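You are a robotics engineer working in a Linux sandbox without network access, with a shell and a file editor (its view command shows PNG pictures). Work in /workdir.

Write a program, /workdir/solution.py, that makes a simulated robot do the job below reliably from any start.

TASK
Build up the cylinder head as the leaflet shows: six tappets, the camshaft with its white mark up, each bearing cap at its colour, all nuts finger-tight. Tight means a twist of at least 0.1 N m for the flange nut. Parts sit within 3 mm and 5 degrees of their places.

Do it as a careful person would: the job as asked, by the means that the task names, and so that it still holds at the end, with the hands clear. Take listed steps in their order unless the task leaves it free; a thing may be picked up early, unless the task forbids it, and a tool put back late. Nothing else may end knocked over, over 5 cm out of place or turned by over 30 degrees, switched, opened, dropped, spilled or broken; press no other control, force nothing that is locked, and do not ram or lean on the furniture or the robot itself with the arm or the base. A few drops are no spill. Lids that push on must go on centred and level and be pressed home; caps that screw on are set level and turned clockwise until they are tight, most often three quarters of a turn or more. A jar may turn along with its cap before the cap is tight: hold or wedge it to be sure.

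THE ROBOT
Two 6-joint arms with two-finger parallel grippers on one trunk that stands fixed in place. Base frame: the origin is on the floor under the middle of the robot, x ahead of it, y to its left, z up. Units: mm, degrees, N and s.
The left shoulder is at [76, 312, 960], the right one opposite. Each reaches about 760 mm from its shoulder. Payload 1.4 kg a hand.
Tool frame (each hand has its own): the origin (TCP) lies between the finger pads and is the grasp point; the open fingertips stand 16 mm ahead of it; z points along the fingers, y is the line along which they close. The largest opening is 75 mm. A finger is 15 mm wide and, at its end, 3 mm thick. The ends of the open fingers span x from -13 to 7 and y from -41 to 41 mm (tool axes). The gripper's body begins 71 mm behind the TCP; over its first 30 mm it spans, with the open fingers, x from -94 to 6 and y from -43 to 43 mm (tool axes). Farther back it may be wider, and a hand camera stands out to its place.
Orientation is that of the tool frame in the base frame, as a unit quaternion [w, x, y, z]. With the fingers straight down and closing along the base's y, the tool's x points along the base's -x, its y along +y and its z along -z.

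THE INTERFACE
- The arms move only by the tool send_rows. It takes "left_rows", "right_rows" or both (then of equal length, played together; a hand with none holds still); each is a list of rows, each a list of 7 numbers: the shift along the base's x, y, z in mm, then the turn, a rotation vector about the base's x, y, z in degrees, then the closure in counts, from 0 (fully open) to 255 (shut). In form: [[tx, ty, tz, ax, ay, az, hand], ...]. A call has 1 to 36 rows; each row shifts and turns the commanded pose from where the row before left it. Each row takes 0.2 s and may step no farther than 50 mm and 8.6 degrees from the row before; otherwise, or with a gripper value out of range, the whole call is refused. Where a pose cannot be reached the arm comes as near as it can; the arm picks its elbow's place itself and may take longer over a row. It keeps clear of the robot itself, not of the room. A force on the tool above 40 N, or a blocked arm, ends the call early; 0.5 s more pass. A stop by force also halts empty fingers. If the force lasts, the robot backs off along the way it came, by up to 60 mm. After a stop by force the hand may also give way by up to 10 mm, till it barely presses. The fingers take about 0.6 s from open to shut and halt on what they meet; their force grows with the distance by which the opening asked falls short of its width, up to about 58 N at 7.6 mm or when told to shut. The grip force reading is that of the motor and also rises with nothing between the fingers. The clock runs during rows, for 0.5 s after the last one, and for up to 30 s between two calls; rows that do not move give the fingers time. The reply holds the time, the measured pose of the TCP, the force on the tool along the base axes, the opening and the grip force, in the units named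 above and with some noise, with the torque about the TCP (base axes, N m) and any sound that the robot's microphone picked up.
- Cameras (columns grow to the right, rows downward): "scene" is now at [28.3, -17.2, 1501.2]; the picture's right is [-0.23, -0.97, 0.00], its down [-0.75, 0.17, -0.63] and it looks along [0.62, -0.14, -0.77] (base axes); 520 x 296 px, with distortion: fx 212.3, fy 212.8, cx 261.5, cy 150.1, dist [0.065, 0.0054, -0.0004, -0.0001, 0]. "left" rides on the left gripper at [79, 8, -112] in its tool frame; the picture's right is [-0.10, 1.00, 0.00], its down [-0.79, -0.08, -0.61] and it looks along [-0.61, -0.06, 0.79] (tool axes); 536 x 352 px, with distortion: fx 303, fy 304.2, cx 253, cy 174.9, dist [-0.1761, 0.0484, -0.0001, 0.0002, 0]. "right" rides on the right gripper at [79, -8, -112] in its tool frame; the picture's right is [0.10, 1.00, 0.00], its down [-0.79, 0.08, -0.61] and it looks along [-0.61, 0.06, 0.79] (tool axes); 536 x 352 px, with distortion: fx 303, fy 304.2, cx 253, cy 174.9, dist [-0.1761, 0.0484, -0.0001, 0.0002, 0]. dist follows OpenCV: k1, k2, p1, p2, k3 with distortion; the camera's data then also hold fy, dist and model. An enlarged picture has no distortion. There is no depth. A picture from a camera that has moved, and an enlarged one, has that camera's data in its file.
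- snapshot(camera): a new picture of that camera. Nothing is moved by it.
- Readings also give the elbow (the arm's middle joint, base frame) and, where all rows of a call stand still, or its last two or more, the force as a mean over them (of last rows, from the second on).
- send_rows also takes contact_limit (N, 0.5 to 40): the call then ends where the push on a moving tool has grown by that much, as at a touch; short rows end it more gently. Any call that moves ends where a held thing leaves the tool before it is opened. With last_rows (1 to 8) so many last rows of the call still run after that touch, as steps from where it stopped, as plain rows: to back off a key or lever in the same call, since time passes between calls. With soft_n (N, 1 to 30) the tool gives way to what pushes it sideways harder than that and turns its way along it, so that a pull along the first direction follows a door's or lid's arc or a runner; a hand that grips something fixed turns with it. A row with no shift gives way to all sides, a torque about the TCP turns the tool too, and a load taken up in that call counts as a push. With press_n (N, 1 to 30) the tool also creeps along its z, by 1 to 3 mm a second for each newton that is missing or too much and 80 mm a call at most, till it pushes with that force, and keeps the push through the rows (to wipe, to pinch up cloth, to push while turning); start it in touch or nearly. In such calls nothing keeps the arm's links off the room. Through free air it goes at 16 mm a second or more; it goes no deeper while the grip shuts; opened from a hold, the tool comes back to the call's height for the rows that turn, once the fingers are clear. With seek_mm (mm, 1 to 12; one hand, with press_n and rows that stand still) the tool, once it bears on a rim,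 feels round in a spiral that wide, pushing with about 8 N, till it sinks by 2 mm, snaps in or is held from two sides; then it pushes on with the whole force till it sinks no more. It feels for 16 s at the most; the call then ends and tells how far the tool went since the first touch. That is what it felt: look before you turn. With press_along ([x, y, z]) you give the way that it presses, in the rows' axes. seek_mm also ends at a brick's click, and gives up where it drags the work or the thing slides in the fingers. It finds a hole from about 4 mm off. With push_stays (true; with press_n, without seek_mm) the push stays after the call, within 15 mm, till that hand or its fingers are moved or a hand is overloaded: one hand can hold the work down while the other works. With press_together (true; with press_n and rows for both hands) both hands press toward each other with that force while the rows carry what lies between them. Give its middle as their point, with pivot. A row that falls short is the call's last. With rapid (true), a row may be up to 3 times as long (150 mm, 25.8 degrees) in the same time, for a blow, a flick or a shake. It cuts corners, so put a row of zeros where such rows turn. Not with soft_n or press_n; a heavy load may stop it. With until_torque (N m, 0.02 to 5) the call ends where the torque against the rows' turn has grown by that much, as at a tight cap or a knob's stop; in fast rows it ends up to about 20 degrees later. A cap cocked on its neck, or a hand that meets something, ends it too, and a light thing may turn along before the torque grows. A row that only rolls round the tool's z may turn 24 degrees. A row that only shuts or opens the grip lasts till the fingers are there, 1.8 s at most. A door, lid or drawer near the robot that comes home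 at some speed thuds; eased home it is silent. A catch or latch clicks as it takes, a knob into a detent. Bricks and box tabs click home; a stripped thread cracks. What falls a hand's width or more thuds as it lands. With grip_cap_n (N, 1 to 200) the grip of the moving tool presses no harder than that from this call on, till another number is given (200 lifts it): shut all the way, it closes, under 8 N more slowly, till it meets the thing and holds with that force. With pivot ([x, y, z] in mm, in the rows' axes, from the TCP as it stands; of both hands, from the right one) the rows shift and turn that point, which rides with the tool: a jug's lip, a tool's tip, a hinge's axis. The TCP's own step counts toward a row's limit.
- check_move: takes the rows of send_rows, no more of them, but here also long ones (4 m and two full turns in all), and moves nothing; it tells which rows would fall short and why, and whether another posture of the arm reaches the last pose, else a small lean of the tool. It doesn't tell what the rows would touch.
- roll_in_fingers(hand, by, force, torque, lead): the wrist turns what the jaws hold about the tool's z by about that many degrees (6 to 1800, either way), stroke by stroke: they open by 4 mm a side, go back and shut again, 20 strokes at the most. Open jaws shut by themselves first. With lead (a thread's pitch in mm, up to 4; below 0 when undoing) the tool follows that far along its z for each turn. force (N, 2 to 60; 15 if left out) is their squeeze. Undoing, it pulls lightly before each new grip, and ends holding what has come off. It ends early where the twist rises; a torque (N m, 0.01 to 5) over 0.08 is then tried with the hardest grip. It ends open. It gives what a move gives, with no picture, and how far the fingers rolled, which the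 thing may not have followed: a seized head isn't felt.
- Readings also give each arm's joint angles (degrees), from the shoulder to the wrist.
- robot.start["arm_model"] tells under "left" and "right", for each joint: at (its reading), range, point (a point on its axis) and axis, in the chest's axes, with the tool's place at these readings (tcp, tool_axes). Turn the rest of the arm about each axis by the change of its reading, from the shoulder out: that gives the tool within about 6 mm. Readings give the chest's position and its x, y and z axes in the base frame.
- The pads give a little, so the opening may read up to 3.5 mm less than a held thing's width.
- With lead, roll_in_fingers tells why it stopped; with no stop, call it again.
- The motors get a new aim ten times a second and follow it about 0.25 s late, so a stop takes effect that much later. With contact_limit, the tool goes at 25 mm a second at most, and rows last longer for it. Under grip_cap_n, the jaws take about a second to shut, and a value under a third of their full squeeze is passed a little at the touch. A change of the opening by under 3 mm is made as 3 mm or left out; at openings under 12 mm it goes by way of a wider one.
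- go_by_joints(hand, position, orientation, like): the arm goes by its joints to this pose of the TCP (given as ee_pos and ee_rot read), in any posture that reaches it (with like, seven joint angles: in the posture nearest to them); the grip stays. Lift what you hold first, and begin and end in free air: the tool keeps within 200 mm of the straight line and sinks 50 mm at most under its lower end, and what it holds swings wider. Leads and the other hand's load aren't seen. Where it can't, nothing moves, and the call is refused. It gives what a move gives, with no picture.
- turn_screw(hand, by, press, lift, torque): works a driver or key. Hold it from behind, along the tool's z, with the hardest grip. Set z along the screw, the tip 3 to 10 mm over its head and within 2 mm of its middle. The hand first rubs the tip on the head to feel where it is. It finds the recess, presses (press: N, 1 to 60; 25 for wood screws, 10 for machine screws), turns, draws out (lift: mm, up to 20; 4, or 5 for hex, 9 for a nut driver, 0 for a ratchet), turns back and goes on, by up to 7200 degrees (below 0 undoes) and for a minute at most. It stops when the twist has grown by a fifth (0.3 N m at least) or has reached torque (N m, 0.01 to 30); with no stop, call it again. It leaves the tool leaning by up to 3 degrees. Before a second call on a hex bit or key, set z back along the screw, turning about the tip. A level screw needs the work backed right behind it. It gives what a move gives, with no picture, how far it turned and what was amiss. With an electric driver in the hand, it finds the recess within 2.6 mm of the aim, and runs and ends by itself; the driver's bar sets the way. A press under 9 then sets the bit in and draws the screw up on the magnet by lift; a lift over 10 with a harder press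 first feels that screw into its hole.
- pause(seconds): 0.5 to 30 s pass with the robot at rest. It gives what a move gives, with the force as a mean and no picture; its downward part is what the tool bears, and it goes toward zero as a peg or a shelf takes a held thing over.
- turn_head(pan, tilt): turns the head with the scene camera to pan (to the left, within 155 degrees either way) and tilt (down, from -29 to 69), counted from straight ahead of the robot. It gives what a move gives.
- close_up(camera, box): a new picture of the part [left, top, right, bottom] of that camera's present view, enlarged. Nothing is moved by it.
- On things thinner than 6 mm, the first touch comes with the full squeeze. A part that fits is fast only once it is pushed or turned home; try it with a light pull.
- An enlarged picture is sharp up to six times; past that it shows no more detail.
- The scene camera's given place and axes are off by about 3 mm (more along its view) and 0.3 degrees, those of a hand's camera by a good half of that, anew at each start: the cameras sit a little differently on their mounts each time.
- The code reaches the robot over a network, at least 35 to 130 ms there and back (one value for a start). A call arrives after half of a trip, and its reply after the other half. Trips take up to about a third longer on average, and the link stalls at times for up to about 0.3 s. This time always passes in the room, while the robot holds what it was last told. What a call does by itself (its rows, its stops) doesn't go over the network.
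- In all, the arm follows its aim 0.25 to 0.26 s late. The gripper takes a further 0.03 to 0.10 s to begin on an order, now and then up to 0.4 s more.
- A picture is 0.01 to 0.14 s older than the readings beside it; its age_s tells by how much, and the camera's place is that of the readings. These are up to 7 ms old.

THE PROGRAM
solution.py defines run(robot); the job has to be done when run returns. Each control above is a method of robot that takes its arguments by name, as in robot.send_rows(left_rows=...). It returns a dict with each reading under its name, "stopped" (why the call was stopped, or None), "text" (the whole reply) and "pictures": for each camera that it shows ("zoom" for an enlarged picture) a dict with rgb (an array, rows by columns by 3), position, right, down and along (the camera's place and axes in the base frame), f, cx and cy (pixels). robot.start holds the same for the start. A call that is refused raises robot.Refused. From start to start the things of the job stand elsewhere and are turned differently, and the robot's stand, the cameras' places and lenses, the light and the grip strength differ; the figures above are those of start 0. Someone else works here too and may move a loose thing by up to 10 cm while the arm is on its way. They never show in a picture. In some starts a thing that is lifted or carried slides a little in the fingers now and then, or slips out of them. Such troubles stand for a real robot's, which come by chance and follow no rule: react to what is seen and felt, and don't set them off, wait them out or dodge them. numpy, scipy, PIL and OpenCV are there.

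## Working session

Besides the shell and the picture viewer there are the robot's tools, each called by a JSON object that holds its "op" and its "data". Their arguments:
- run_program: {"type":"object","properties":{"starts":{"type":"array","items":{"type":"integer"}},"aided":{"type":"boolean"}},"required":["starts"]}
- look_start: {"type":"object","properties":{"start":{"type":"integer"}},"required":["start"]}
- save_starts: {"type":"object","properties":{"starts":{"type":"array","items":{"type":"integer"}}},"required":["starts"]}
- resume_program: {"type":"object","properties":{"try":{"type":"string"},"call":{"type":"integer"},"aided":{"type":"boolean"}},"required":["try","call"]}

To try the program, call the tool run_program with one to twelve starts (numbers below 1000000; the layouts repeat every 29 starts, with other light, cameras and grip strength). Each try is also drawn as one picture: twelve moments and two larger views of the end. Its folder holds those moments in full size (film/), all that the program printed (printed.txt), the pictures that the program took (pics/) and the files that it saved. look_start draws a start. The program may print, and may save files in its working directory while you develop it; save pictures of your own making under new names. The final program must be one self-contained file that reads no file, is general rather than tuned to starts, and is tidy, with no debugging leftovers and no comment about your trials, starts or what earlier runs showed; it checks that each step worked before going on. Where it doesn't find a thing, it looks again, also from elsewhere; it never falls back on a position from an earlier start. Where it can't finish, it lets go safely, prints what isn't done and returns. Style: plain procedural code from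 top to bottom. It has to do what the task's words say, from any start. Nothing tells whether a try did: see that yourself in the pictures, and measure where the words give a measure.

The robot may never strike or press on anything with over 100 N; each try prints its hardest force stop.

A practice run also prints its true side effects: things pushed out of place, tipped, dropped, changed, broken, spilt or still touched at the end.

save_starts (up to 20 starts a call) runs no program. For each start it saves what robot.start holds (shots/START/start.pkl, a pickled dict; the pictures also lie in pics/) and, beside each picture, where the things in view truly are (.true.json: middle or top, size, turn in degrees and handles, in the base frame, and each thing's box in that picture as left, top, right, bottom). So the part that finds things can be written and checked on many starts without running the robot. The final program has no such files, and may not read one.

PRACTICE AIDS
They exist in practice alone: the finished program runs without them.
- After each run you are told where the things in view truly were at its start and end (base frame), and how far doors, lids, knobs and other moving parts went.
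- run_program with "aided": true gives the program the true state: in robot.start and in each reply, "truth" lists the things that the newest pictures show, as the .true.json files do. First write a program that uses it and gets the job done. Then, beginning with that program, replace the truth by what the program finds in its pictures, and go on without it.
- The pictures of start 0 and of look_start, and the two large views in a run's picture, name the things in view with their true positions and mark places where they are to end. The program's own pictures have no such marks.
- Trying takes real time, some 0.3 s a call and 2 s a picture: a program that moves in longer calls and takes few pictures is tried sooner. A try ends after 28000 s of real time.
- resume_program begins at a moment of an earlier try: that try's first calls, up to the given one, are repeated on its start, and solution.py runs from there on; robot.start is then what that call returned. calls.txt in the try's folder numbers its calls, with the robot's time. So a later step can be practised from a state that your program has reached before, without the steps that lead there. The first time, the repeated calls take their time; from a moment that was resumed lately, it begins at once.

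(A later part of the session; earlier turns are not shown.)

```bash
cd /workdir; wc -l src/*.py; cat src/1_kin.py src/2_move.py
```

```text
  193 src/1_kin.py
  195 src/2_move.py
  211 src/3_see.py
  222 src/4_models.py
   86 src/5_survey.py
  229 src/5b_parts.py
  297 src/6_plan.py
  223 src/7_handle.py
   80 src/8_nuts.py
  164 src/9_job.py
 1900 total
"""Builds up the cylinder head: six tappets, the camshaft, three bearing caps, six nuts.

Places are given in the head's frame: origin in the middle of its deck, z up, y toward
the red bearing. A pose is a 4x4 matrix. Units are mm and degrees.
"""
import itertools
from collections import Counter

import cv2
import numpy as np
from scipy.spatial.transform import Rotation

HANDS = {'left': 1, 'right': -1}
TABLE, PLATE = -88.0, -82.0
LOW = np.array([-148, -88, 22, -88, 2, -118.0])
HIGH = np.array([173, 118, 175, 88, 178, 118.0])
OPEN = 75.0

world = {}
arms = {hand: {} for hand in HANDS}


class Trouble(Exception):
    """A step did not work out."""


# ---------------------------------------------------------------- poses

def shift(x, y=None, z=None):
    T = np.eye(4)
    T[:3, 3] = x if y is None else (x, y, z)
    return T


def spin(axis, degrees):
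    """Turn about a coordinate axis; an array of angles gives an array of poses."""
    a = np.radians(degrees)
    i, j = (axis + 1) % 3, (axis + 2) % 3
    T = np.zeros(np.shape(a) + (4, 4))
    T[..., axis, axis] = T[..., 3, 3] = 1
    T[..., i, i] = T[..., j, j] = np.cos(a)
    T[..., j, i] = np.sin(a)
    T[..., i, j] = -np.sin(a)
    return T


def pose(six):
    """Pose from a shift and a rotation vector."""
    T = shift(six[:3])
    T[:3, :3] = cv2.Rodrigues(np.radians(np.array(six[3:], float)))[0]
    return T


def six(T):
    """Shift and rotation vector of a pose."""
    return np.r_[T[:3, 3], Rotation.from_matrix(T[:3, :3]).as_rotvec(degrees=True)]


def step_between(A, B):
    """Shift and turn from pose A to pose B, along the outer frame's axes."""
    return np.r_[B[:3, 3] - A[:3, 3], six(B @ inv(A))[3:]]


def inv(T):
    return np.linalg.inv(T)


def apply(T, points):
    return np.asarray(points, float) @ np.swapaxes(T[..., :3, :3], -1, -2) + (
        T[..., None, :3, 3] if np.ndim(points) > 1 else T[..., :3, 3])


def heading(T):
    return np.degrees(np.arctan2(T[1, 0], T[0, 0]))


def lean(T):
    """How far a pose's z axis is from upright."""
    return np.degrees(np.arccos(np.clip(T[..., 2, 2], -1, 1)))


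def wrap(degrees, period=360):
    return (degrees + period / 2) % period - period / 2


def reach(azimuth, tilt):
    """Tool orientation: fingers down, then tilted toward the azimuth; they close level."""
    return spin(2, azimuth) @ spin(1, 180 - np.asarray(tilt, float))


# ---------------------------------------------------------------- kinematics

def frames(hand, q):
    """Poses of the six joints and the tool in the base frame."""
    s, q = HANDS[hand], np.asarray(q, float)
    chain = (((60, 300 * s, 960), 2, -s * q[..., 0]), ((20, 0, 0), 1, q[..., 1]),
             ((0, 0, 264), 1, q[..., 2]), ((-60, 0, 245), 1, q[..., 3]),
             ((0, 0, 74), 0, s * (90 - q[..., 4])), ((0, 0, 35.3), 2, -s * q[..., 5]))
    T, out = np.eye(4), []
    for offset, axis, angle in chain:
        T = T @ shift(offset) @ spin(axis, angle)
        out.append(T)
    return np.stack(out + [T @ shift(44, 0, 131)], -3)


def forward(hand, q):
    return frames(hand, q)[..., 6, :, :]


def inverse(hand, T):
    """Joint angles for tool poses in the base frame; NaN where the arm is too short."""
    s = HANDS[hand]
    wrist = apply(T, (-44, 0, -166.3)) - (60, 300 * s, 960)
    yaw = np.degrees(np.arctan2(wrist[..., 1], wrist[..., 0]))
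    M = spin(2, -yaw) @ T
    pitch = np.arctan2(M[..., 0, 2], M[..., 2, 2]) % (2 * np.pi)
    r = np.hypot(wrist[..., 0], wrist[..., 1]) - 20 - 74 * np.sin(pitch)
    z = wrist[..., 2] - 74 * np.cos(pitch)
    upper, fore, crank = 264, np.hypot(60, 245), np.arctan2(60, 245)
    with np.errstate(invalid='ignore'):
        bend = np.arccos((r * r + z * z - upper ** 2 - fore ** 2) / (2 * upper * fore))
    shoulder = np.arctan2(r, z) - np.arctan2(fore * np.sin(bend), upper + fore * np.cos(bend))
    return np.degrees(np.stack([
        -s * np.radians(yaw), shoulder, bend + crank, pitch - shoulder - bend - crank,
        np.pi / 2 + s * np.arcsin(np.clip(M[..., 1, 2], -1, 1)),
        -s * np.arctan2(M[..., 1, 0], M[..., 1, 1])], -1))


def joint_axes(hand, F):
    s = HANDS[hand]
    return np.stack([sign * F[..., j, :3, axis] for j, (axis, sign) in
                     enumerate(((2, -s), (1, 1), (1, 1), (1, 1), (0, -s), (2, -s)))], -2)


def jacobian(hand, q, point=(0, 0, 0)):
    """Shift of a point of the tool, and the tool's turn, per degree of each joint."""
    F = frames(hand, q)
    axes = joint_axes(hand, F)
    return np.vstack([np.radians(np.cross(axes, apply(F[6], point) - F[:6, :3, 3]).T), axes.T])


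def gravity_torques(hand, q, load):
    """Rough torque (N m) of the arm's weight and a load (kg) on each joint."""
    F = frames(hand, q)
    at = F[..., :3, 3]
    masses = (((at[..., 1, :] + at[..., 2, :]) / 2, 1.2, 1), ((at[..., 2, :] + at[..., 3, :]) / 2, 1.0, 2),
              (at[..., 4, :], 0.5, 3), (apply(F[..., 6, :, :], (-40, 0, -110)), 1.0, 5), (at[..., 6, :], load, 5))
    moment = sum(np.cross(centre[..., None, :] - at[..., :6, :], (0, 0, -0.00981 * kg))
                 * (np.arange(6) <= last)[:, None] for centre, kg, last in masses)
    return (moment * joint_axes(hand, F)).sum(-1)


# ---------------------------------------------------------------- where the hand truly is
# The motors' readings are off. Each arm has a vector of errors, which every sight of
# the head refines: joint offsets, joint give per N m, the base's place, the camera's
# mount, and small joint offsets that hold only near the present posture.

ERROR_MEAN = np.r_[np.zeros(6), 0, 0.1, 0.16, 0.5, 0.5, 0.5, np.zeros(18)]
ERROR_SPREAD = np.r_[[2.0] * 6, 0.01, 0.05, 0.08, 0.25, 0.3, 0.3, [4] * 3, [0.4] * 3,
                     [0.4] * 3, [0.25] * 3, 0.06, 0.06, 0.08, 0.1, 0.1, 0.1]
LOCAL = slice(24, 30)


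def joint_errors(hand, q, errors):
    return errors[:6] + errors[LOCAL] + errors[6:12] * gravity_torques(hand, q, arms[hand]['load'])


def base_pose(errors):
    return world['base'] @ shift(0, 0, 960) @ pose(errors[12:18]) @ shift(0, 0, -960)


def tool_pose(hand, q=None, errors=None):
    """True pose of the tool for these motor angles (the present ones if left out)."""
    q = arms[hand]['q'] if q is None else q
    errors = arms[hand]['errors'] if errors is None else errors
    return base_pose(errors) @ forward(hand, q + joint_errors(hand, q, errors))


def camera_pose(hand, errors=None):
    errors = arms[hand]['errors'] if errors is None else errors
    return tool_pose(hand, None, errors) @ pose(errors[18:24]) @ arms[hand]['mount']


def joints_for(hand, T):
    """Motor angles that truly bring the tool to the pose (or poses) T."""
    errors = arms[hand]['errors']
    q = inverse(hand, inv(base_pose(errors)) @ T)
    return q - joint_errors(hand, q - joint_errors(hand, q, errors), errors)


def joint_room(q):
    """Degrees to the nearest joint limit; negative where there is no such posture."""
    return np.nan_to_num(np.minimum(q - LOW, HIGH - q).min(-1), nan=-99)


# ---------------------------------------------------------------- moving
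# Each joint is a spring that sticks until its command leads it by a degree or so. All
# moves are therefore made in joint angles, with that lead added, and only then turned
# into rows. The smallest steps are made by short kicks, or by a shaking that dies away.

STIFFNESS = np.array([1.4, 1.4, 1.4, 0.175, 0.175, 0.175])
LEAD = np.array([0.3, 1.45, 0.6, 0.7, 0.65, 0.5])
KICK = np.array([0.75, 2.2, 1.2, 1.1, 1.2, 0.8])
SHAKEN = np.array([True, False, False, False, True, True])
BACKLASH = np.array([0.15, 0, 0, 0, 0.12, 0.1])
HEAVY = 0.3


def read_pose(reply, hand):
    T = shift(reply[hand + '_ee_pos'])
    T[:3, :3] = Rotation.from_quat(np.roll(reply[hand + '_ee_rot'], -1)).as_matrix()
    return T


def note(reply):
    """Takes in a reply's readings. The tool's pose refines the coarser joint angles."""
    for hand, arm in arms.items():
        q = np.delete(reply[hand + '_joint angles'], 2)
        weight = np.array([1 / 0.08] * 3 + [1 / 0.06] * 3)
        A = np.vstack([jacobian(hand, q) * weight[:, None], np.eye(6) / 0.03])
        miss = step_between(forward(hand, q), read_pose(reply, hand)) * weight
        q = arm['read'] = q + np.linalg.lstsq(A, np.r_[miss, np.zeros(6)], rcond=None)[0]
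        q = np.clip(arm.get('q', q), q - BACKLASH, q + BACKLASH)
        keep = np.ones(30)
        keep[LOCAL] = np.exp(-np.abs(q - arm.get('q', q)).sum() / 12)
        arm['errors'] = arm['errors'] * keep
        arm['doubt'] = arm['doubt'] * np.outer(keep, keep) + np.diag((1 - keep ** 2) * ERROR_SPREAD ** 2)
        arm.update(q=q, gap=reply[hand + '_finger_gap'], force=np.array(reply[hand + '_wrist_force']))
    return reply


def hold(hand, part):
    arms[hand].update(part=part, load=KINDS[part['kind']]['kg'] if part else 0)


def rows_for(hand, start, commands):
    """Rows that take the commanded posture through (joint angles, opening) pairs."""
    rows = []
    for q, gap in commands:
        probe = forward(hand, np.linspace(start, q, 6))
        steps = np.array([step_between(a, b) for a, b in zip(probe, probe[1:])])
        longest = 5 * max(np.linalg.norm(steps[:, :3], axis=1).max() / 45, np.linalg.norm(steps[:, 3:], axis=1).max() / 8)
        poses = forward(hand, np.linspace(start, q, int(longest) + 2))
        closure = int(round(np.clip(255 * (1 - gap / OPEN), 0, 255)))
        rows += [[*map(float, step_between(a, b)), closure] for a, b in zip(poses, poses[1:])]
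        start = q
    return rows


def send(hand, commands, **options):
    """Runs the commands, and makes sure that they ran out and that nothing was lost."""
    arm = arms[hand]
    rows = rows_for(hand, arm['aim'], commands)
    arm['aim'], arm['asked'] = commands[-1]
    for first in range(0, len(rows), 36):
        reply = note(world['robot'].send_rows(**{hand + '_rows': rows[first:first + 36]}, **options))
        stop = reply['stopped'] or 'out of reach' * ('out of reach' in reply['text'])
        if stop:
            arm['aim'] = arm['read']
        part = arm['part']
        if part and ('left the tool' in stop or arm['gap'] < 0.6 * KINDS[part['kind']]['width']):
            hold(hand, None)
            raise Trouble('the %s has slipped out' % part['name'])
        if stop:
            raise Trouble('the %s arm did not get there: %s' % (hand, stop))


def lead_for(hand, q, force, point):
    """The lead with which the joints exert a force (N) at a point of the tool."""
    return np.degrees(jacobian(hand, q, point)[:3].T @ force) / 1000 / STIFFNESS


def resting(hand, q):
    """The command that holds a posture with no joint about to slip."""
    arm = arms[hand]
    return q + arm['lead'].mean(0) + lead_for(hand, q, (0, 0, 9.81 * arm['load']), arm['load_at'])


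def follow(hand, path, gap=None, free=True, rest=1, regrip=None, **options):
    """Follows a path of motor angles; in free air it also learns each joint's lead.

    The fingers go to `regrip` before the arm starts, or to `gap` while it moves."""
    arm = arms[hand]
    wanted, path = path, list(np.clip(path, np.minimum(LOW + 1, arm['q']), np.maximum(HIGH - 1, arm['q'])))
    if not (np.abs(np.subtract(wanted, path)) < 4).all():
        raise Trouble('the %s arm cannot reach that far' % hand)
    ways = np.diff([arm['q']] + list(path), axis=0)
    commands = [resting(hand, q) + np.clip(way / 0.05, -1, 1) * (arm['lead'][1] - arm['lead'][0]) / 2 for q, way in zip(path, ways)]
    gap = next(value for value in (regrip, gap, arm['asked']) if value is not None)
    commands += commands[-1:] * rest
    if arm['load'] > HEAVY:
        commands += [commands[-1], resting(hand, path[-1])]
    send(hand, [(q, gap) for q in [arm['aim']] * (regrip is not None) + commands], **options)
    for j in np.flatnonzero(np.abs(ways[-3:].sum(0)) > 1.5) if free else ():
        arm['lead'][int(ways[-1, j] > 0), j] += np.clip(0.3 * (path[-1][j] - arm['q'][j]), -0.25, 0.25)
    usual = np.array([-LEAD, LEAD])
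    arm['lead'] = np.clip(arm['lead'], usual - 0.9 * LEAD, usual + 0.9 * LEAD)


def calm(hand):
    """Waits till an arm has stopped swinging."""
    arm = arms[hand]
    for _ in range(6):
        before = tool_pose(hand)
        send(hand, [(arm['aim'], arm['asked'])])
        if np.linalg.norm((tool_pose(hand) - before)[:3, 3]) < 0.6:
            return


def straight(start, end, stride):
    """Poses along the straight way to `end`, at most `stride` mm apart."""
    step = step_between(start, end)
    n = int(max(np.linalg.norm(step[:3]), 6 * np.linalg.norm(step[3:])) / stride) + 1
    return np.array([shift(start[:3, 3]) @ pose(step * k / n) @ shift(-start[:3, 3]) @ start for k in range(1, n + 1)])


def line(hand, T, stride=20, **options):
    """Moves the tool along a straight line to the pose T."""
    follow(hand, list(joints_for(hand, straight(tool_pose(hand), T, stride))), **options)


def nudge(hand, change):
    """Turns the joints by small angles, and learns from how far they went."""
    arm = arms[hand]
    goal, way, side = arm['q'] + change, np.sign(change), (change > 0).astype(int)
    shaken = (change != 0) & SHAKEN
    kicked = (change != 0) & ~SHAKEN & (np.abs(change) < 0.7)
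    commands = np.tile(resting(hand, goal - change * kicked), (17 if shaken.any() else 5, 1))
    commands[:4] += ~kicked * ~shaken * way * (arm['lead'][1] - arm['lead'][0]) / 2
    commands[0] += kicked * way * (arm['kick'][side, range(6)] + np.abs(change) / 0.42)
    for k, size in enumerate(np.linspace(1.8, 0.8, len(commands) - 1)):
        commands[k] += shaken * KICK * size * np.cos(np.radians(90 * k + np.array((0, 0, 0, 0, 0, 90))))
    send(hand, [(command, arm['asked']) for command in commands])
    arm['q'] = np.where(shaken, arm['read'], arm['q'])
    for j, (short, went) in enumerate(zip(goal - arm['q'], arm['q'] - goal + change)):
        if SHAKEN[j]:
            arm['lead'][:, j] += 0.6 * shaken[j] * np.clip(short, -0.4, 0.4)
        elif not change[j] or (kicked[j] and way[j] * went < -0.1):
            arm['lead'][:, j] -= 0.8 * np.clip(went, -0.4, 0.4)
        elif kicked[j]:
            arm['kick'][side[j], j] = np.clip(arm['kick'][side[j], j] + 1.4 * way[j] * short, 0.4 * KICK[j], 2 * KICK[j])
        else:
            arm['lead'][:, j] += np.roll((0.6, 0.3), side[j]) * np.clip(short, -0.8, 0.8)


def miss_at(hand, T, point, glide):
    """What a point of the tool lacks to its place in pose T, and how the joints mend that.

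    With `glide`, the height apart, it is what would be lacking after the shoulder alone
    had brought the point down."""
    miss = step_between(tool_pose(hand) @ shift(point), T @ shift(point))
    J = np.kron(np.eye(2), world['base'][:3, :3]) @ jacobian(hand, arms[hand]['q'], point)
    slide = np.eye(6) - glide * np.outer(J[:, 1] / J[2, 1] * (1, 1, 0, 1, 1, 1), (0, 0, 1, 0, 0, 0))
    return slide @ miss, slide @ J


def settle(hand, T, slack, point=(0, 0, 0), hover=0, tries=8):
    """Nudges as few joints as will do till the tool is at pose T, or hovers that high over it.

    `slack` is what is allowed along each axis and about each. Returns the miss in slacks."""
    jitter = np.array([0.07, 0.25, 0.5, 0.1, 0.07, 0.12])
    slack = np.array(slack, float)
    for attempt in range(tries + 1):
        miss, J = miss_at(hand, T, point, hover > 0)
        miss, J = (miss + (0, 0, hover, 0, 0, 0)) / slack, J / slack[:, None]
        if np.linalg.norm(miss) < 1 or attempt == tries:
            return np.linalg.norm(miss)
        options = []
        for used in np.array(list(itertools.product((False, True), repeat=6)))[1:]:
            change = np.zeros(6)
            change[used] = np.linalg.lstsq(J[:, used], miss, rcond=None)[0]
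            cost = ((J @ change - miss) ** 2).sum() + ((J * used * (jitter + 0.1 * np.abs(change))) ** 2).sum()
            options.append((cost + min(joint_room(arms[hand]['q'] + change), 0) ** 2, change))
        nudge(hand, min(options, key=lambda option: option[0])[1])


def go_by_joints(hand, q):
    """A move after which the commanded posture is known exactly."""
    T = forward(hand, q)
    note(world['robot'].go_by_joints(hand=hand, position=T[:3, 3].tolist(), like=np.insert(q, 2, 0).tolist(),
                                     orientation=np.roll(Rotation.from_matrix(T[:3, :3]).as_quat(), 1).tolist()))
    arms[hand]['aim'] = q


def set_fingers(hand, gap, force=None):
    options = {} if force is None else {'grip_cap_n': force}
    send(hand, [(arms[hand]['aim'], gap)], **options)
    return arms[hand]['gap']
```

```bash
cd /workdir; cat src/5_survey.py
```

```text
# ---------------------------------------------------------------- finding the things

def paint(rgb, colour):
    """How plainly pixels show a mark's colour, from 0 to 1."""
    r, g, b = np.moveaxis(np.log(rgb + 0.03), -1, 0)
    lead = {'red': r - g - 0.35, 'yellow': np.minimum(g - b - 0.5, 0.8 - r + g), 'blue': b - r - 0.15}[colour]
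    return np.clip(lead / 0.4, 0, 1)


def head_guesses(view):
    """Poses at which the head's six colour marks would match the view."""
    grid = np.stack(np.meshgrid(np.arange(330, 800, 2.5), np.arange(-330, 330, 2.5), [826.0], indexing='ij'), -1)[:, :, 0]
    guesses = []
    for yaw in (0, -5, 5, -10, 10):
        score = np.mean([np.sqrt(paint(sample(view['rgb'], project(view, grid + apply(spin(2, yaw), (x, y, z)))), colour))
                         for colour, y in BEARINGS.items() for x, z in ((-33.3, 16.2), (-49.2, 4.7))], 0)
        score = cv2.GaussianBlur(score, (0, 0), 1.5)
        guesses.append((score.max(), shift(grid.reshape(-1, 3)[score.argmax()]) @ spin(2, yaw)))
    return [T for score, T in sorted(guesses, key=lambda guess: -guess[0])[:2]]


def wake(robot):
    world.update(robot=robot, base=np.eye(4), lenses=dict(robot.start['pictures']), parts=[], fixtures={}, failures=[])
    for hand, arm in arms.items():
        arm.update(errors=ERROR_MEAN.copy(), doubt=np.diag(ERROR_SPREAD ** 2), part=None, load=0.0, load_at=np.zeros(3), asked=OPEN,
                   lead=np.array([-LEAD, LEAD]), kick=np.array([KICK, KICK]),
                   mount=inv(read_pose(robot.start, hand)) @ camera_in_base(robot.start['pictures'][hand]))
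    note(robot.start)
    for arm in arms.values():
        arm['aim'] = arm['q']


def parked(hand):
    return inverse(hand, shift(230, 500 * HANDS[hand], 1020) @ reach(0, 0))


def find_head():
    """Finds the head with the scene camera and makes its frame the world's."""
    for pan, tilt in ((0, 57), (10, 52), (-10, 52), (0, 62)):
        note(world['robot'].turn_head(pan=pan, tilt=tilt))
        take('scene')
        for guess in head_guesses(take('scene', (540, 0, 830), 900)):
            T, _, support = find([take('scene', guess[:3, 3] - (0, 0, 20), 400)], head_model, guess, spread(10, 10, 6, 0.3, 0.3, 4), 12)
            if support > 0.45:
                world.update(base=inv(T), scene=inv(T) @ world['scene'], fixtures={'robot': (inv(T), ROBOT_SOLIDS)})
                return
    raise Trouble('the cylinder head is not in sight')


def find_fingers(hand):
    """Sets the hand camera's mount by where the open fingers show in its picture."""
    view = take(hand, apply(tool_pose(hand), (5, 0, 5)), 130)
    view['barred'][:] = 0
    T, _, support = find([view], fingers_model, view['tool'], spread(2.5, 2.5, 2.5, 0.1, 0.1, 0.1), 6)
    if support > 0.5:
        arms[hand]['mount'] = inv(T) @ view['tool'] @ arms[hand]['mount']
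    return support > 0.5


def sight_head(hand, views, within=0):
    """Refines an arm's errors from views of the head, all taken where the arm now stands."""
    arm = arms[hand]
    camera = camera_pose(hand)
    J = np.array([six(camera @ inv(camera_pose(hand, arm['errors'] + d))) for d in 0.01 * np.eye(30)]).T / 0.01
    doubt = J @ arm['doubt'] @ J.T
    if within:
        rolls = [camera @ spin(2, a) @ inv(camera) for a in ((0, -3, 3, -6, 6) if within > 20 else (0,))]
        T, left, support = find(views, head_model, np.eye(4), doubt, within, rolls)
    else:
        T, left, support = fit(views, head_model, np.eye(4), doubt, blurs=(5, 3, 1.7, 1), edge_error=0.6)
    if support < 0.4:
        return support
    gain, truly = arm['doubt'] @ J.T @ inv(doubt), inv(T) @ camera
    for _ in range(3):
        arm['errors'] = arm['errors'] + gain @ six(camera_pose(hand) @ inv(truly))
    arm['doubt'] = arm['doubt'] - gain @ (doubt - left) @ gain.T
    for view in views:
        view.update(pose=camera_pose(hand), tool=tool_pose(hand))
    return support


def find_head_again(hand):
    if sight_head(hand, [take(hand)], 18) < 0.4:
        raise Trouble('the %s hand does not see the head' % hand)
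```

```bash
cd /workdir; cat src/6_plan.py
```

```text
# ---------------------------------------------------------------- keeping clear

def block(a, b, spacing):
    """Points on the faces of the box with these opposite corners."""
    grid = np.stack(np.meshgrid(*[np.linspace(p, q, int(abs(p - q) / spacing) + 2) for p, q in zip(a, b)], indexing='ij'), -1)
    on_face = np.ones(grid.shape[:3], bool)
    on_face[1:-1, 1:-1, 1:-1] = False
    return grid[on_face]


def finger_points(gap, spacing):
    """Points round the sections of both fingers."""
    rows = []
    for z in np.r_[np.arange(15, -20, -spacing), np.arange(-20, -71, -2 * spacing)]:
        back, front, thick = (np.interp(-z, [-section[0] for section in FINGER], [section[k] for section in FINGER]) for k in (1, 2, 3))
        ring = np.array([(back, 0, z), (back, thick, z), (front, thick, z), (front, 0, z), (back, 0, z)]) + (0, gap / 2, 0)
        step = spacing * (1 if z > -20 else 2)
        for a, b, apart in zip(ring, ring[1:], (5, step, 5, 2 * step)):
            rows.append(np.linspace(a, b, int(np.linalg.norm(b - a) / apart) + 1, endpoint=False))
    return np.vstack(rows + [row * (1, -1, 1) for row in rows])


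BODY = np.vstack([block((-94, -43, -101), (6, 43, -71), 14), block((-84, -40, -205), (-4, 40, -101), 25)])
CAMERA = np.vstack([block((0, -5, -140), (75, 5, -120), 7.6),
                    apply(shift(79, 0, -112) @ spin(1, -37.6), block((-12.5, -12.5, -25), (12.5, 12.5, 0), 6.3))])


def obstacles(without=None):
    """Everything that stands about, as pairs of a pose and a solid."""
    things = [(np.eye(4), HEAD_SOLIDS)] + list(world['fixtures'].values())
    things += [bulk(part) for part in world['parts'] if part is not without and part['state'] != 'held']
    return [(T, solid) for T, solids in things for solid in solids]


def clearance(points, around, thinnest=0):
    """For each set of points, its least distance (up to 30 mm) from the obstacles.

    These count as `thinnest` in radius at least, so that none slips between the points."""
    points = points.astype(np.float32)
    room = np.full(len(points), 30, np.float32)
    low, high = points.min(0), points.max(0)
    for T, (x, y, a, b, radius, bottom, top) in around:
        centre, radius = apply(T, (x, y, top)).astype(np.float32), max(radius, thinnest - max(a, b))
        extent = np.abs(T[:2, :2]) @ (a, b) + radius + 30
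        near = (low[:, 2] < centre[2] + 30) & (low[:, :2] < centre[:2] + extent).all(1) & (high[:, :2] > centre[:2] - extent).all(1)
        if near.any():
            local = points[:, near] - centre
            flat = np.maximum(np.abs(local[..., :2] @ T[:2, :2].astype(np.float32)) - np.float32((a, b)), 0)
            room = np.minimum(room, np.maximum(np.hypot(flat[..., 0], flat[..., 1]) - radius, local[..., 2]).min(1))
    return room


def hand_room(hand, poses, gap, around, spacing):
    """Clearance of the hand at these tool poses. The fingertips may come near the table."""
    bodies = ((apply(poses, BODY), 10), (apply(poses @ spin(2, 5.8 * HANDS[hand]), CAMERA), 0))
    room = np.min([np.minimum(clearance(body, around, thinnest), body[..., 2].min(1) - TABLE) for body, thinnest in bodies], 0) - 3
    fingers = apply(poses[room > 0], finger_points(gap, spacing))
    if len(fingers):
        room[room > 0] = np.min([room[room > 0], clearance(fingers, around), 8 * (fingers[..., 2].min(1) - TABLE)], 0)
    return room


def rising(hand, q, stride=20):
    """Postures ever higher than q: straight up while the arm is long enough, then by the shoulder."""
    path = [q]
    for _ in range(12):
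        up = joints_for(hand, shift(0, 0, stride) @ tool_pose(hand, path[-1]))
        path.append(up if joint_room(up) > 3 and up[2] > LOW[2] + 10 else path[-1] - (0, stride / 8, 0, 0, 0, 0))
    return path


def over(hand, T, height):
    """The posture that high over the tool pose T."""
    q = joints_for(hand, T)
    if joint_room(q) < 1:
        raise Trouble('the %s arm cannot reach that far' % hand)
    return rising(hand, q, height / 4)[4]


def lift(hand, height=32):
    follow(hand, rising(hand, arms[hand]['q'], height / 4)[1:5], free=False)


def travel(hand, goal, gap=None):
    """Goes to a posture by the lowest way that is well clear of everything."""
    arm, around = arms[hand], obstacles()
    up, down = rising(hand, arm['q']), rising(hand, goal)
    best = (-np.inf,)
    for a, b in sorted(itertools.product((0, 1, 2, 4, 6, 9, 12), repeat=2), key=sum):
        poses = tool_pose(hand, np.linspace(up[a], down[b], int(np.abs(up[a] - down[b]).max() / 2.5) + 2))
        room = hand_room(hand, poses, max(arm['gap'], gap or 0), around, 8).min()
        if arm['part']:
            load = apply(poses @ arm['held'], np.vstack(hulls(arm['part']['kind'])))
            room = min(room, clearance(load, around).min(), load[..., 2].min() - TABLE)
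        best = max(best, (room, a, b))
        if room > 20:
            break
    room, a, b = best
    if room < 3:
        raise Trouble('the %s hand has no clear way' % hand)
    if a:
        follow(hand, up[1:a + 1], rest=0)
    follow(hand, down[b::-1], gap)
    calm(hand)


# ---------------------------------------------------------------- choosing grips

def pinch(lowest, tilt, turn=0):
    """Tool pose that puts the fingertips over a point, their lowest corner at this height."""
    t = np.radians(tilt)
    return shift(0, 0, lowest + 5.6 * (np.cos(t) + abs(np.sin(t)))) @ reach(turn, tilt) @ shift(-0.3, 0, -9.4)


TILTS = (-20, -10, 0, 10, 20, 30, 38, 45, 50, 55)
# How deep a part is guided into its place before it is let go, and what it costs to make do with less.
SINKS = {'tappet': ((7, 0), (4, 4), (1, 11)), 'nut': ((2, 0),), 'cap': ((22, 0), (14, 4)), 'camshaft': ((7, 0),)}


def grips(kind):
    """Ways to hold a part: the tool's pose in its frame, how deep it is guided in, and a cost."""
    steep = {tilt: max(0, tilt - 30) ** 2 / 40 for tilt in TILTS}
    if kind == 'tappet':
        return [(pinch(lowest, tilt), sink, cost + abs(tilt - 10) / 25 + steep[tilt] / 4) for tilt in TILTS
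                for lowest, (sink, cost) in zip((13, 16, 18), SINKS[kind])] + [
            (pinch(lowest, tilt) @ shift(0, 0, -2.5), 1, 19) for lowest, tilt in ((17.5, 58), (19, 60))]
    if kind == 'nut':
        return [(pinch(4, tilt), 2, abs(tilt - 10) / 8 + steep[tilt]) for tilt in TILTS]
    if kind == 'cap':
        return [(shift(np.clip((tilt - 21) / 6, -4, 3), 0, 0) @ pinch(9, tilt), sink, cost + abs(tilt - 10) / 12 + steep[tilt])
                for tilt in TILTS for sink, cost in SINKS[kind]]
    return [(shift(0, 40, 0) @ spin(1, roll) @ pinch(-7, tilt, turn), 7, abs(tilt - 20) / 12 + abs(roll) / 12)
            for tilt in range(-10, 45, 10) for roll in range(-50, 51, 10) for turn in (-90, 90)]


def sag(hand, q, kg):
    """How far a load draws the hand down."""
    torques = gravity_torques(hand, q, 1) - gravity_torques(hand, q, 0)
    return kg * np.radians(torques ** 2 / STIFFNESS).sum(-1) / 0.00981


def pose_costs(hand, poses, gap, around, spacing, rise, kg=0):
    """How awkward tool poses are, by the joints' and the hand's room; inf where they can't be had."""
    cost, q = np.full(poses.shape[:-2], np.inf), joints_for(hand, poses)
    joints = np.minimum(joint_room(q), joint_room(joints_for(hand, shift(0, 0, rise) @ poses)) + 3)
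    ok = joints > 5
    if ok.any():
        room = hand_room(hand, poses[ok], gap, around, spacing)
        stretch = np.maximum(45 - q[ok, 2], 0) ** 2 / 30 + (sag(hand, q[ok], kg) / 25) ** 2
        cost[ok] = np.where(room > 0.5, 12 / np.maximum(room, 0.5), np.inf) + 40 / joints[ok] + stretch
    for other, failed in world['failures']:
        cost += 10 * (other == hand) * (np.linalg.norm((poses - failed) * (1, 1, 1, 0.015), axis=(-1, -2)) < 0.5)
    return cost


def attitudes(kind, task):
    """Turns under which a part may be taken, put down or fitted, with their costs."""
    if kind == 'camshaft':
        ways = [(0, 0, 0)]
    elif kind == 'cap':
        ways = [(end + askew, 0, abs(askew) / 4) for end in (0, 180) for askew in ((0, -15, 15, -30, 30) if task == 'take' else (0,))]
    else:
        rolls = (0, -4, 4) if (kind, task) == ('tappet', 'fit') else (0,)
        ways = [(turn, roll, abs(roll) / 2) for turn in range(0, 360, 10) for roll in rolls]
    turn, roll, cost = np.array(ways, float).T
    return spin(2, turn) @ spin(0, roll), cost


def width_of(kind, grip):
    """How wide a part is between the fingers, and how wide they open to take it."""
    width = np.abs(grip[:3, 1]) @ (66, 12, 13.5) if kind == 'cap' else KINDS[kind]['width']
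    by_the_rim = kind == 'tappet' and abs(apply(grip, PADS)[2] - 12) > 13.5
    return width, min(OPEN, width + (11 if by_the_rim else KINDS[kind]['opening'] - KINDS[kind]['width']))


def grip_costs(hand, part, T, task, ways):
    """For each way to hold a part at pose T, its least cost and the part's turn for that."""
    kg, (turns, extra) = KINDS[part['kind']]['kg'], attitudes(part['kind'], task)
    turned = shift(T[:3, 3]) @ turns @ shift(-T[:3, 3]) @ T
    poses = np.array([shift(0, 0, -sink * (task == 'fit')) @ turned @ grip for grip, sink, _ in ways])
    width, opening = width_of(part['kind'], ways[0][0])
    if task == 'fit':
        cost = pose_costs(hand, poses, width, obstacles(part), 2, 20, kg) + extra + [[way[2]] for way in ways]
    else:
        cost = pose_costs(hand, poses, opening, obstacles(part), 6, 25, kg) + extra
    return cost.min(1), inv(T) @ turned[cost.argmin(1)]


def free_spots(part):
    """Poses at which a part could wait on the table, the handiest first."""
    if part['kind'] == 'camshaft':
        return []
    grid = apply(world['base'], [(x, y, 0) for x in range(270, 560, 45) for y in range(-330, 331, 55)])
    grid[:, 2] = TABLE
    ring = arc((0, 0, 0), 35 if part['kind'] == 'cap' else 15, 8)[:, :3]
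    around = obstacles(part)
    spots = [spot for spot in grid if spot[0] > FRONT_EDGE + 55 and clearance((spot + ring)[None], around)[0] > 25]
    spots.sort(key=lambda spot: np.linalg.norm(apply(inv(world['base']), spot)[:2] * (1, 0.6) - (370, 0)))
    return [shift(spot) @ spin(2, turn) for spot in spots[:14] for turn in ((0, 45, 90, 135) if part['kind'] == 'cap' else (0,))]


def route(parts, mouth):
    """The easiest way to bring one of the standing parts to the pose `mouth`, if there is any.

    Returns the part, the hand, the part's turn in the grip, the grip, and spots on the table
    where it has to be put down for another grip, if there is need of that."""
    if not parts:
        return None
    ways = grips(parts[0]['kind'])
    fitting = {hand: 2 * grip_costs(hand, parts[0], mouth, 'fit', ways)[0] for hand in HANDS}
    taking = [(part, hand, *grip_costs(hand, part, part['pose'], 'take', ways)) for part in parts for hand in HANDS]
    taking = [(part, hand, costs + 6 * misses_at(part['kind'], part['pose']), turns) for part, hand, costs, turns in taking]
    options = [((costs + fitting[hand])[k], part, hand, turns[k], ways[k][0], [])
               for part, hand, costs, turns in taking for k in [(costs + fitting[hand]).argmin()]]
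    if min(option[0] for option in options) > min(costs.min() for costs in fitting.values()) + 12:
        spots = free_spots(parts[0])
        for spot in spots:
            there = {hand: grip_costs(hand, parts[0], spot, 'put', ways)[0] for hand in HANDS}
            onward = 4 + min((there[hand] + fitting[hand]).min() for hand in HANDS)
            options += [((costs + there[hand])[k] + onward, part, hand, turns[k], ways[k][0], [spot] + spots)
                        for part, hand, costs, turns in taking if not part.get('moved') for k in [(costs + there[hand]).argmin()]]
    cost, *best = min(options, key=lambda option: option[0])
    return best if np.isfinite(cost) else None


# A fallen part is set upright by taking it with the hand tilted one way and letting it go with the hand tilted the other.
TIPS = np.arange(-40, 56, 5)


def still_to_do(kind, T):
    """The cost of what is left to do to a part that is let go in pose T."""
    return np.interp(lean(T), (0, 35, 60, 90, 120, 180), (0, 10, 45, 40, 55, 80)) + 60 * np.abs(T[..., 2, 0]) * (kind == 'cap')


def any_grip(hand, part, T):
    """The cost and the tool pose of the grip from which a part, lying at pose T, is best set upright."""
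    kind, around, floor = part['kind'], obstacles(part), floor_of(part['kind'], T)
    at, tips = apply(T, (0, 0, 3)) if kind == 'nut' else middle(kind, T), np.radians(TIPS)
    on_end = kind in ROUND and not 30 < lean(T) < 150
    azimuths = bearing(T[:2, 0 if on_end or kind == 'cap' else 2]) + np.arange(0, 360, 5 if on_end else 90)
    for least in (1.5, 20) if on_end and kind == 'tappet' else (1.5,):
        lowest = np.maximum(floor + least, at[2] - 5.6 * (np.cos(tips) + np.abs(np.sin(tips))))
        poses = shift(*at[:2], 0) @ spin(2, azimuths[:, None]) @ np.array([pinch(low, tilt) for low, tilt in zip(lowest, TIPS)])
        costs = np.array([pose_costs(hand, row, width_of(kind, inv(T) @ row[0])[1], around, 4, 25) for row in poses])
        costs += still_to_do(kind, reach(0, TIPS[1:-2, None, None]) @ inv(poses) @ T).min(0) + least
        costs += 30 * np.abs(poses[..., :3, 1] @ T[:3, 2]) * (kind == 'tappet')
        if np.isfinite(costs.min()):
            break
    return costs.min(), poses.reshape(-1, 4, 4)[costs.argmin()]


def rescue(parts):
    """Like route, but takes a part in any way, so as to leave it on a free spot as nearly upright as can be."""
    options = [(*any_grip(hand, part, part['pose']), part, hand) for part in parts for hand in HANDS]
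    cost, tool, part, hand = min(options, key=lambda option: option[0], default=(np.inf, None, None, None))
    return (part, hand, np.eye(4), inv(part['pose']) @ tool, free_spots(part)) if np.isfinite(cost) else None


def laid(kind, held, tilt):
    """The pose of a held part when the hand, at this tilt, lowers it onto a level face at the origin."""
    T = reach(0, tilt) @ held
    lowest = min(floor_of(kind, T), -pinch(1, tilt)[2, 3])
    return shift(*-middle(kind, T)[:2], -lowest) @ T


def landing(hand, spots):
    """The best pose in which to let the held part go, on the first spot if that is handy; else where it was taken."""
    part, held = arms[hand]['part'], arms[hand]['held']
    kind, options = part['kind'], []
    lies = np.array([np.eye(4)] + [laid(kind, held, tilt) for tilt in TIPS] * bool(spots))
    for rank, spot in enumerate(spots):
        poses = spot @ attitudes(kind, 'put')[0][:, None] @ lies
        costs = pose_costs(hand, shift(0, 0, 2) @ poses @ inv(held), width_of(kind, inv(held))[1], obstacles(), 6, 25)
        costs += still_to_do(kind, lies) + 2 * (lean(lies) > 0) + 6 * (rank > 0)
        options += [(row.min(), T[row.argmin()]) for row, T in zip(costs, poses) if np.isfinite(row.min())]
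        if any(cost < 12 for cost, _ in options):
            break
    options.sort(key=lambda option: option[0])
    if options and lean(options[0][1]) > 40:
        options = [(cost + min(min(any_grip(other, part, T)[0] for other in HANDS), 200), T) for cost, T in options[:150:3]]
    return min(options, key=lambda option: option[0], default=(0, part['pose']))[1]


def vantage(spot):
    """The hand and posture from which a camera best looks past the head at a spot on the table."""
    ways = np.array([shift(*spot, TABLE) @ reach(azimuth, tilt) @ shift(-np.array(ahead)) for azimuth in range(-90, 91, 15)
                     for tilt in range(-20, 41, 10) for ahead in ((-40, 0, 190), (-15, 0, 140), (-90, 0, 190))])
    options = []
    for hand in HANDS:
        eyes = (ways @ arms[hand]['mount'])[:, :3, 3]
        hidden = [behind_head((*spot, TABLE - 25), eye) for eye in eyes]
        costs = 3 * pose_costs(hand, ways, OPEN, obstacles(), 8, 20) + np.linalg.norm(eyes[:, :2] - spot, axis=1) / 30 + 50 * np.array(hidden)
        options.append((costs.min(), hand, joints_for(hand, ways[costs.argmin()])))
    cost, hand, q = min(options, key=lambda option: option[0])
    return (hand, q) if cost < 50 else (None, None)
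```

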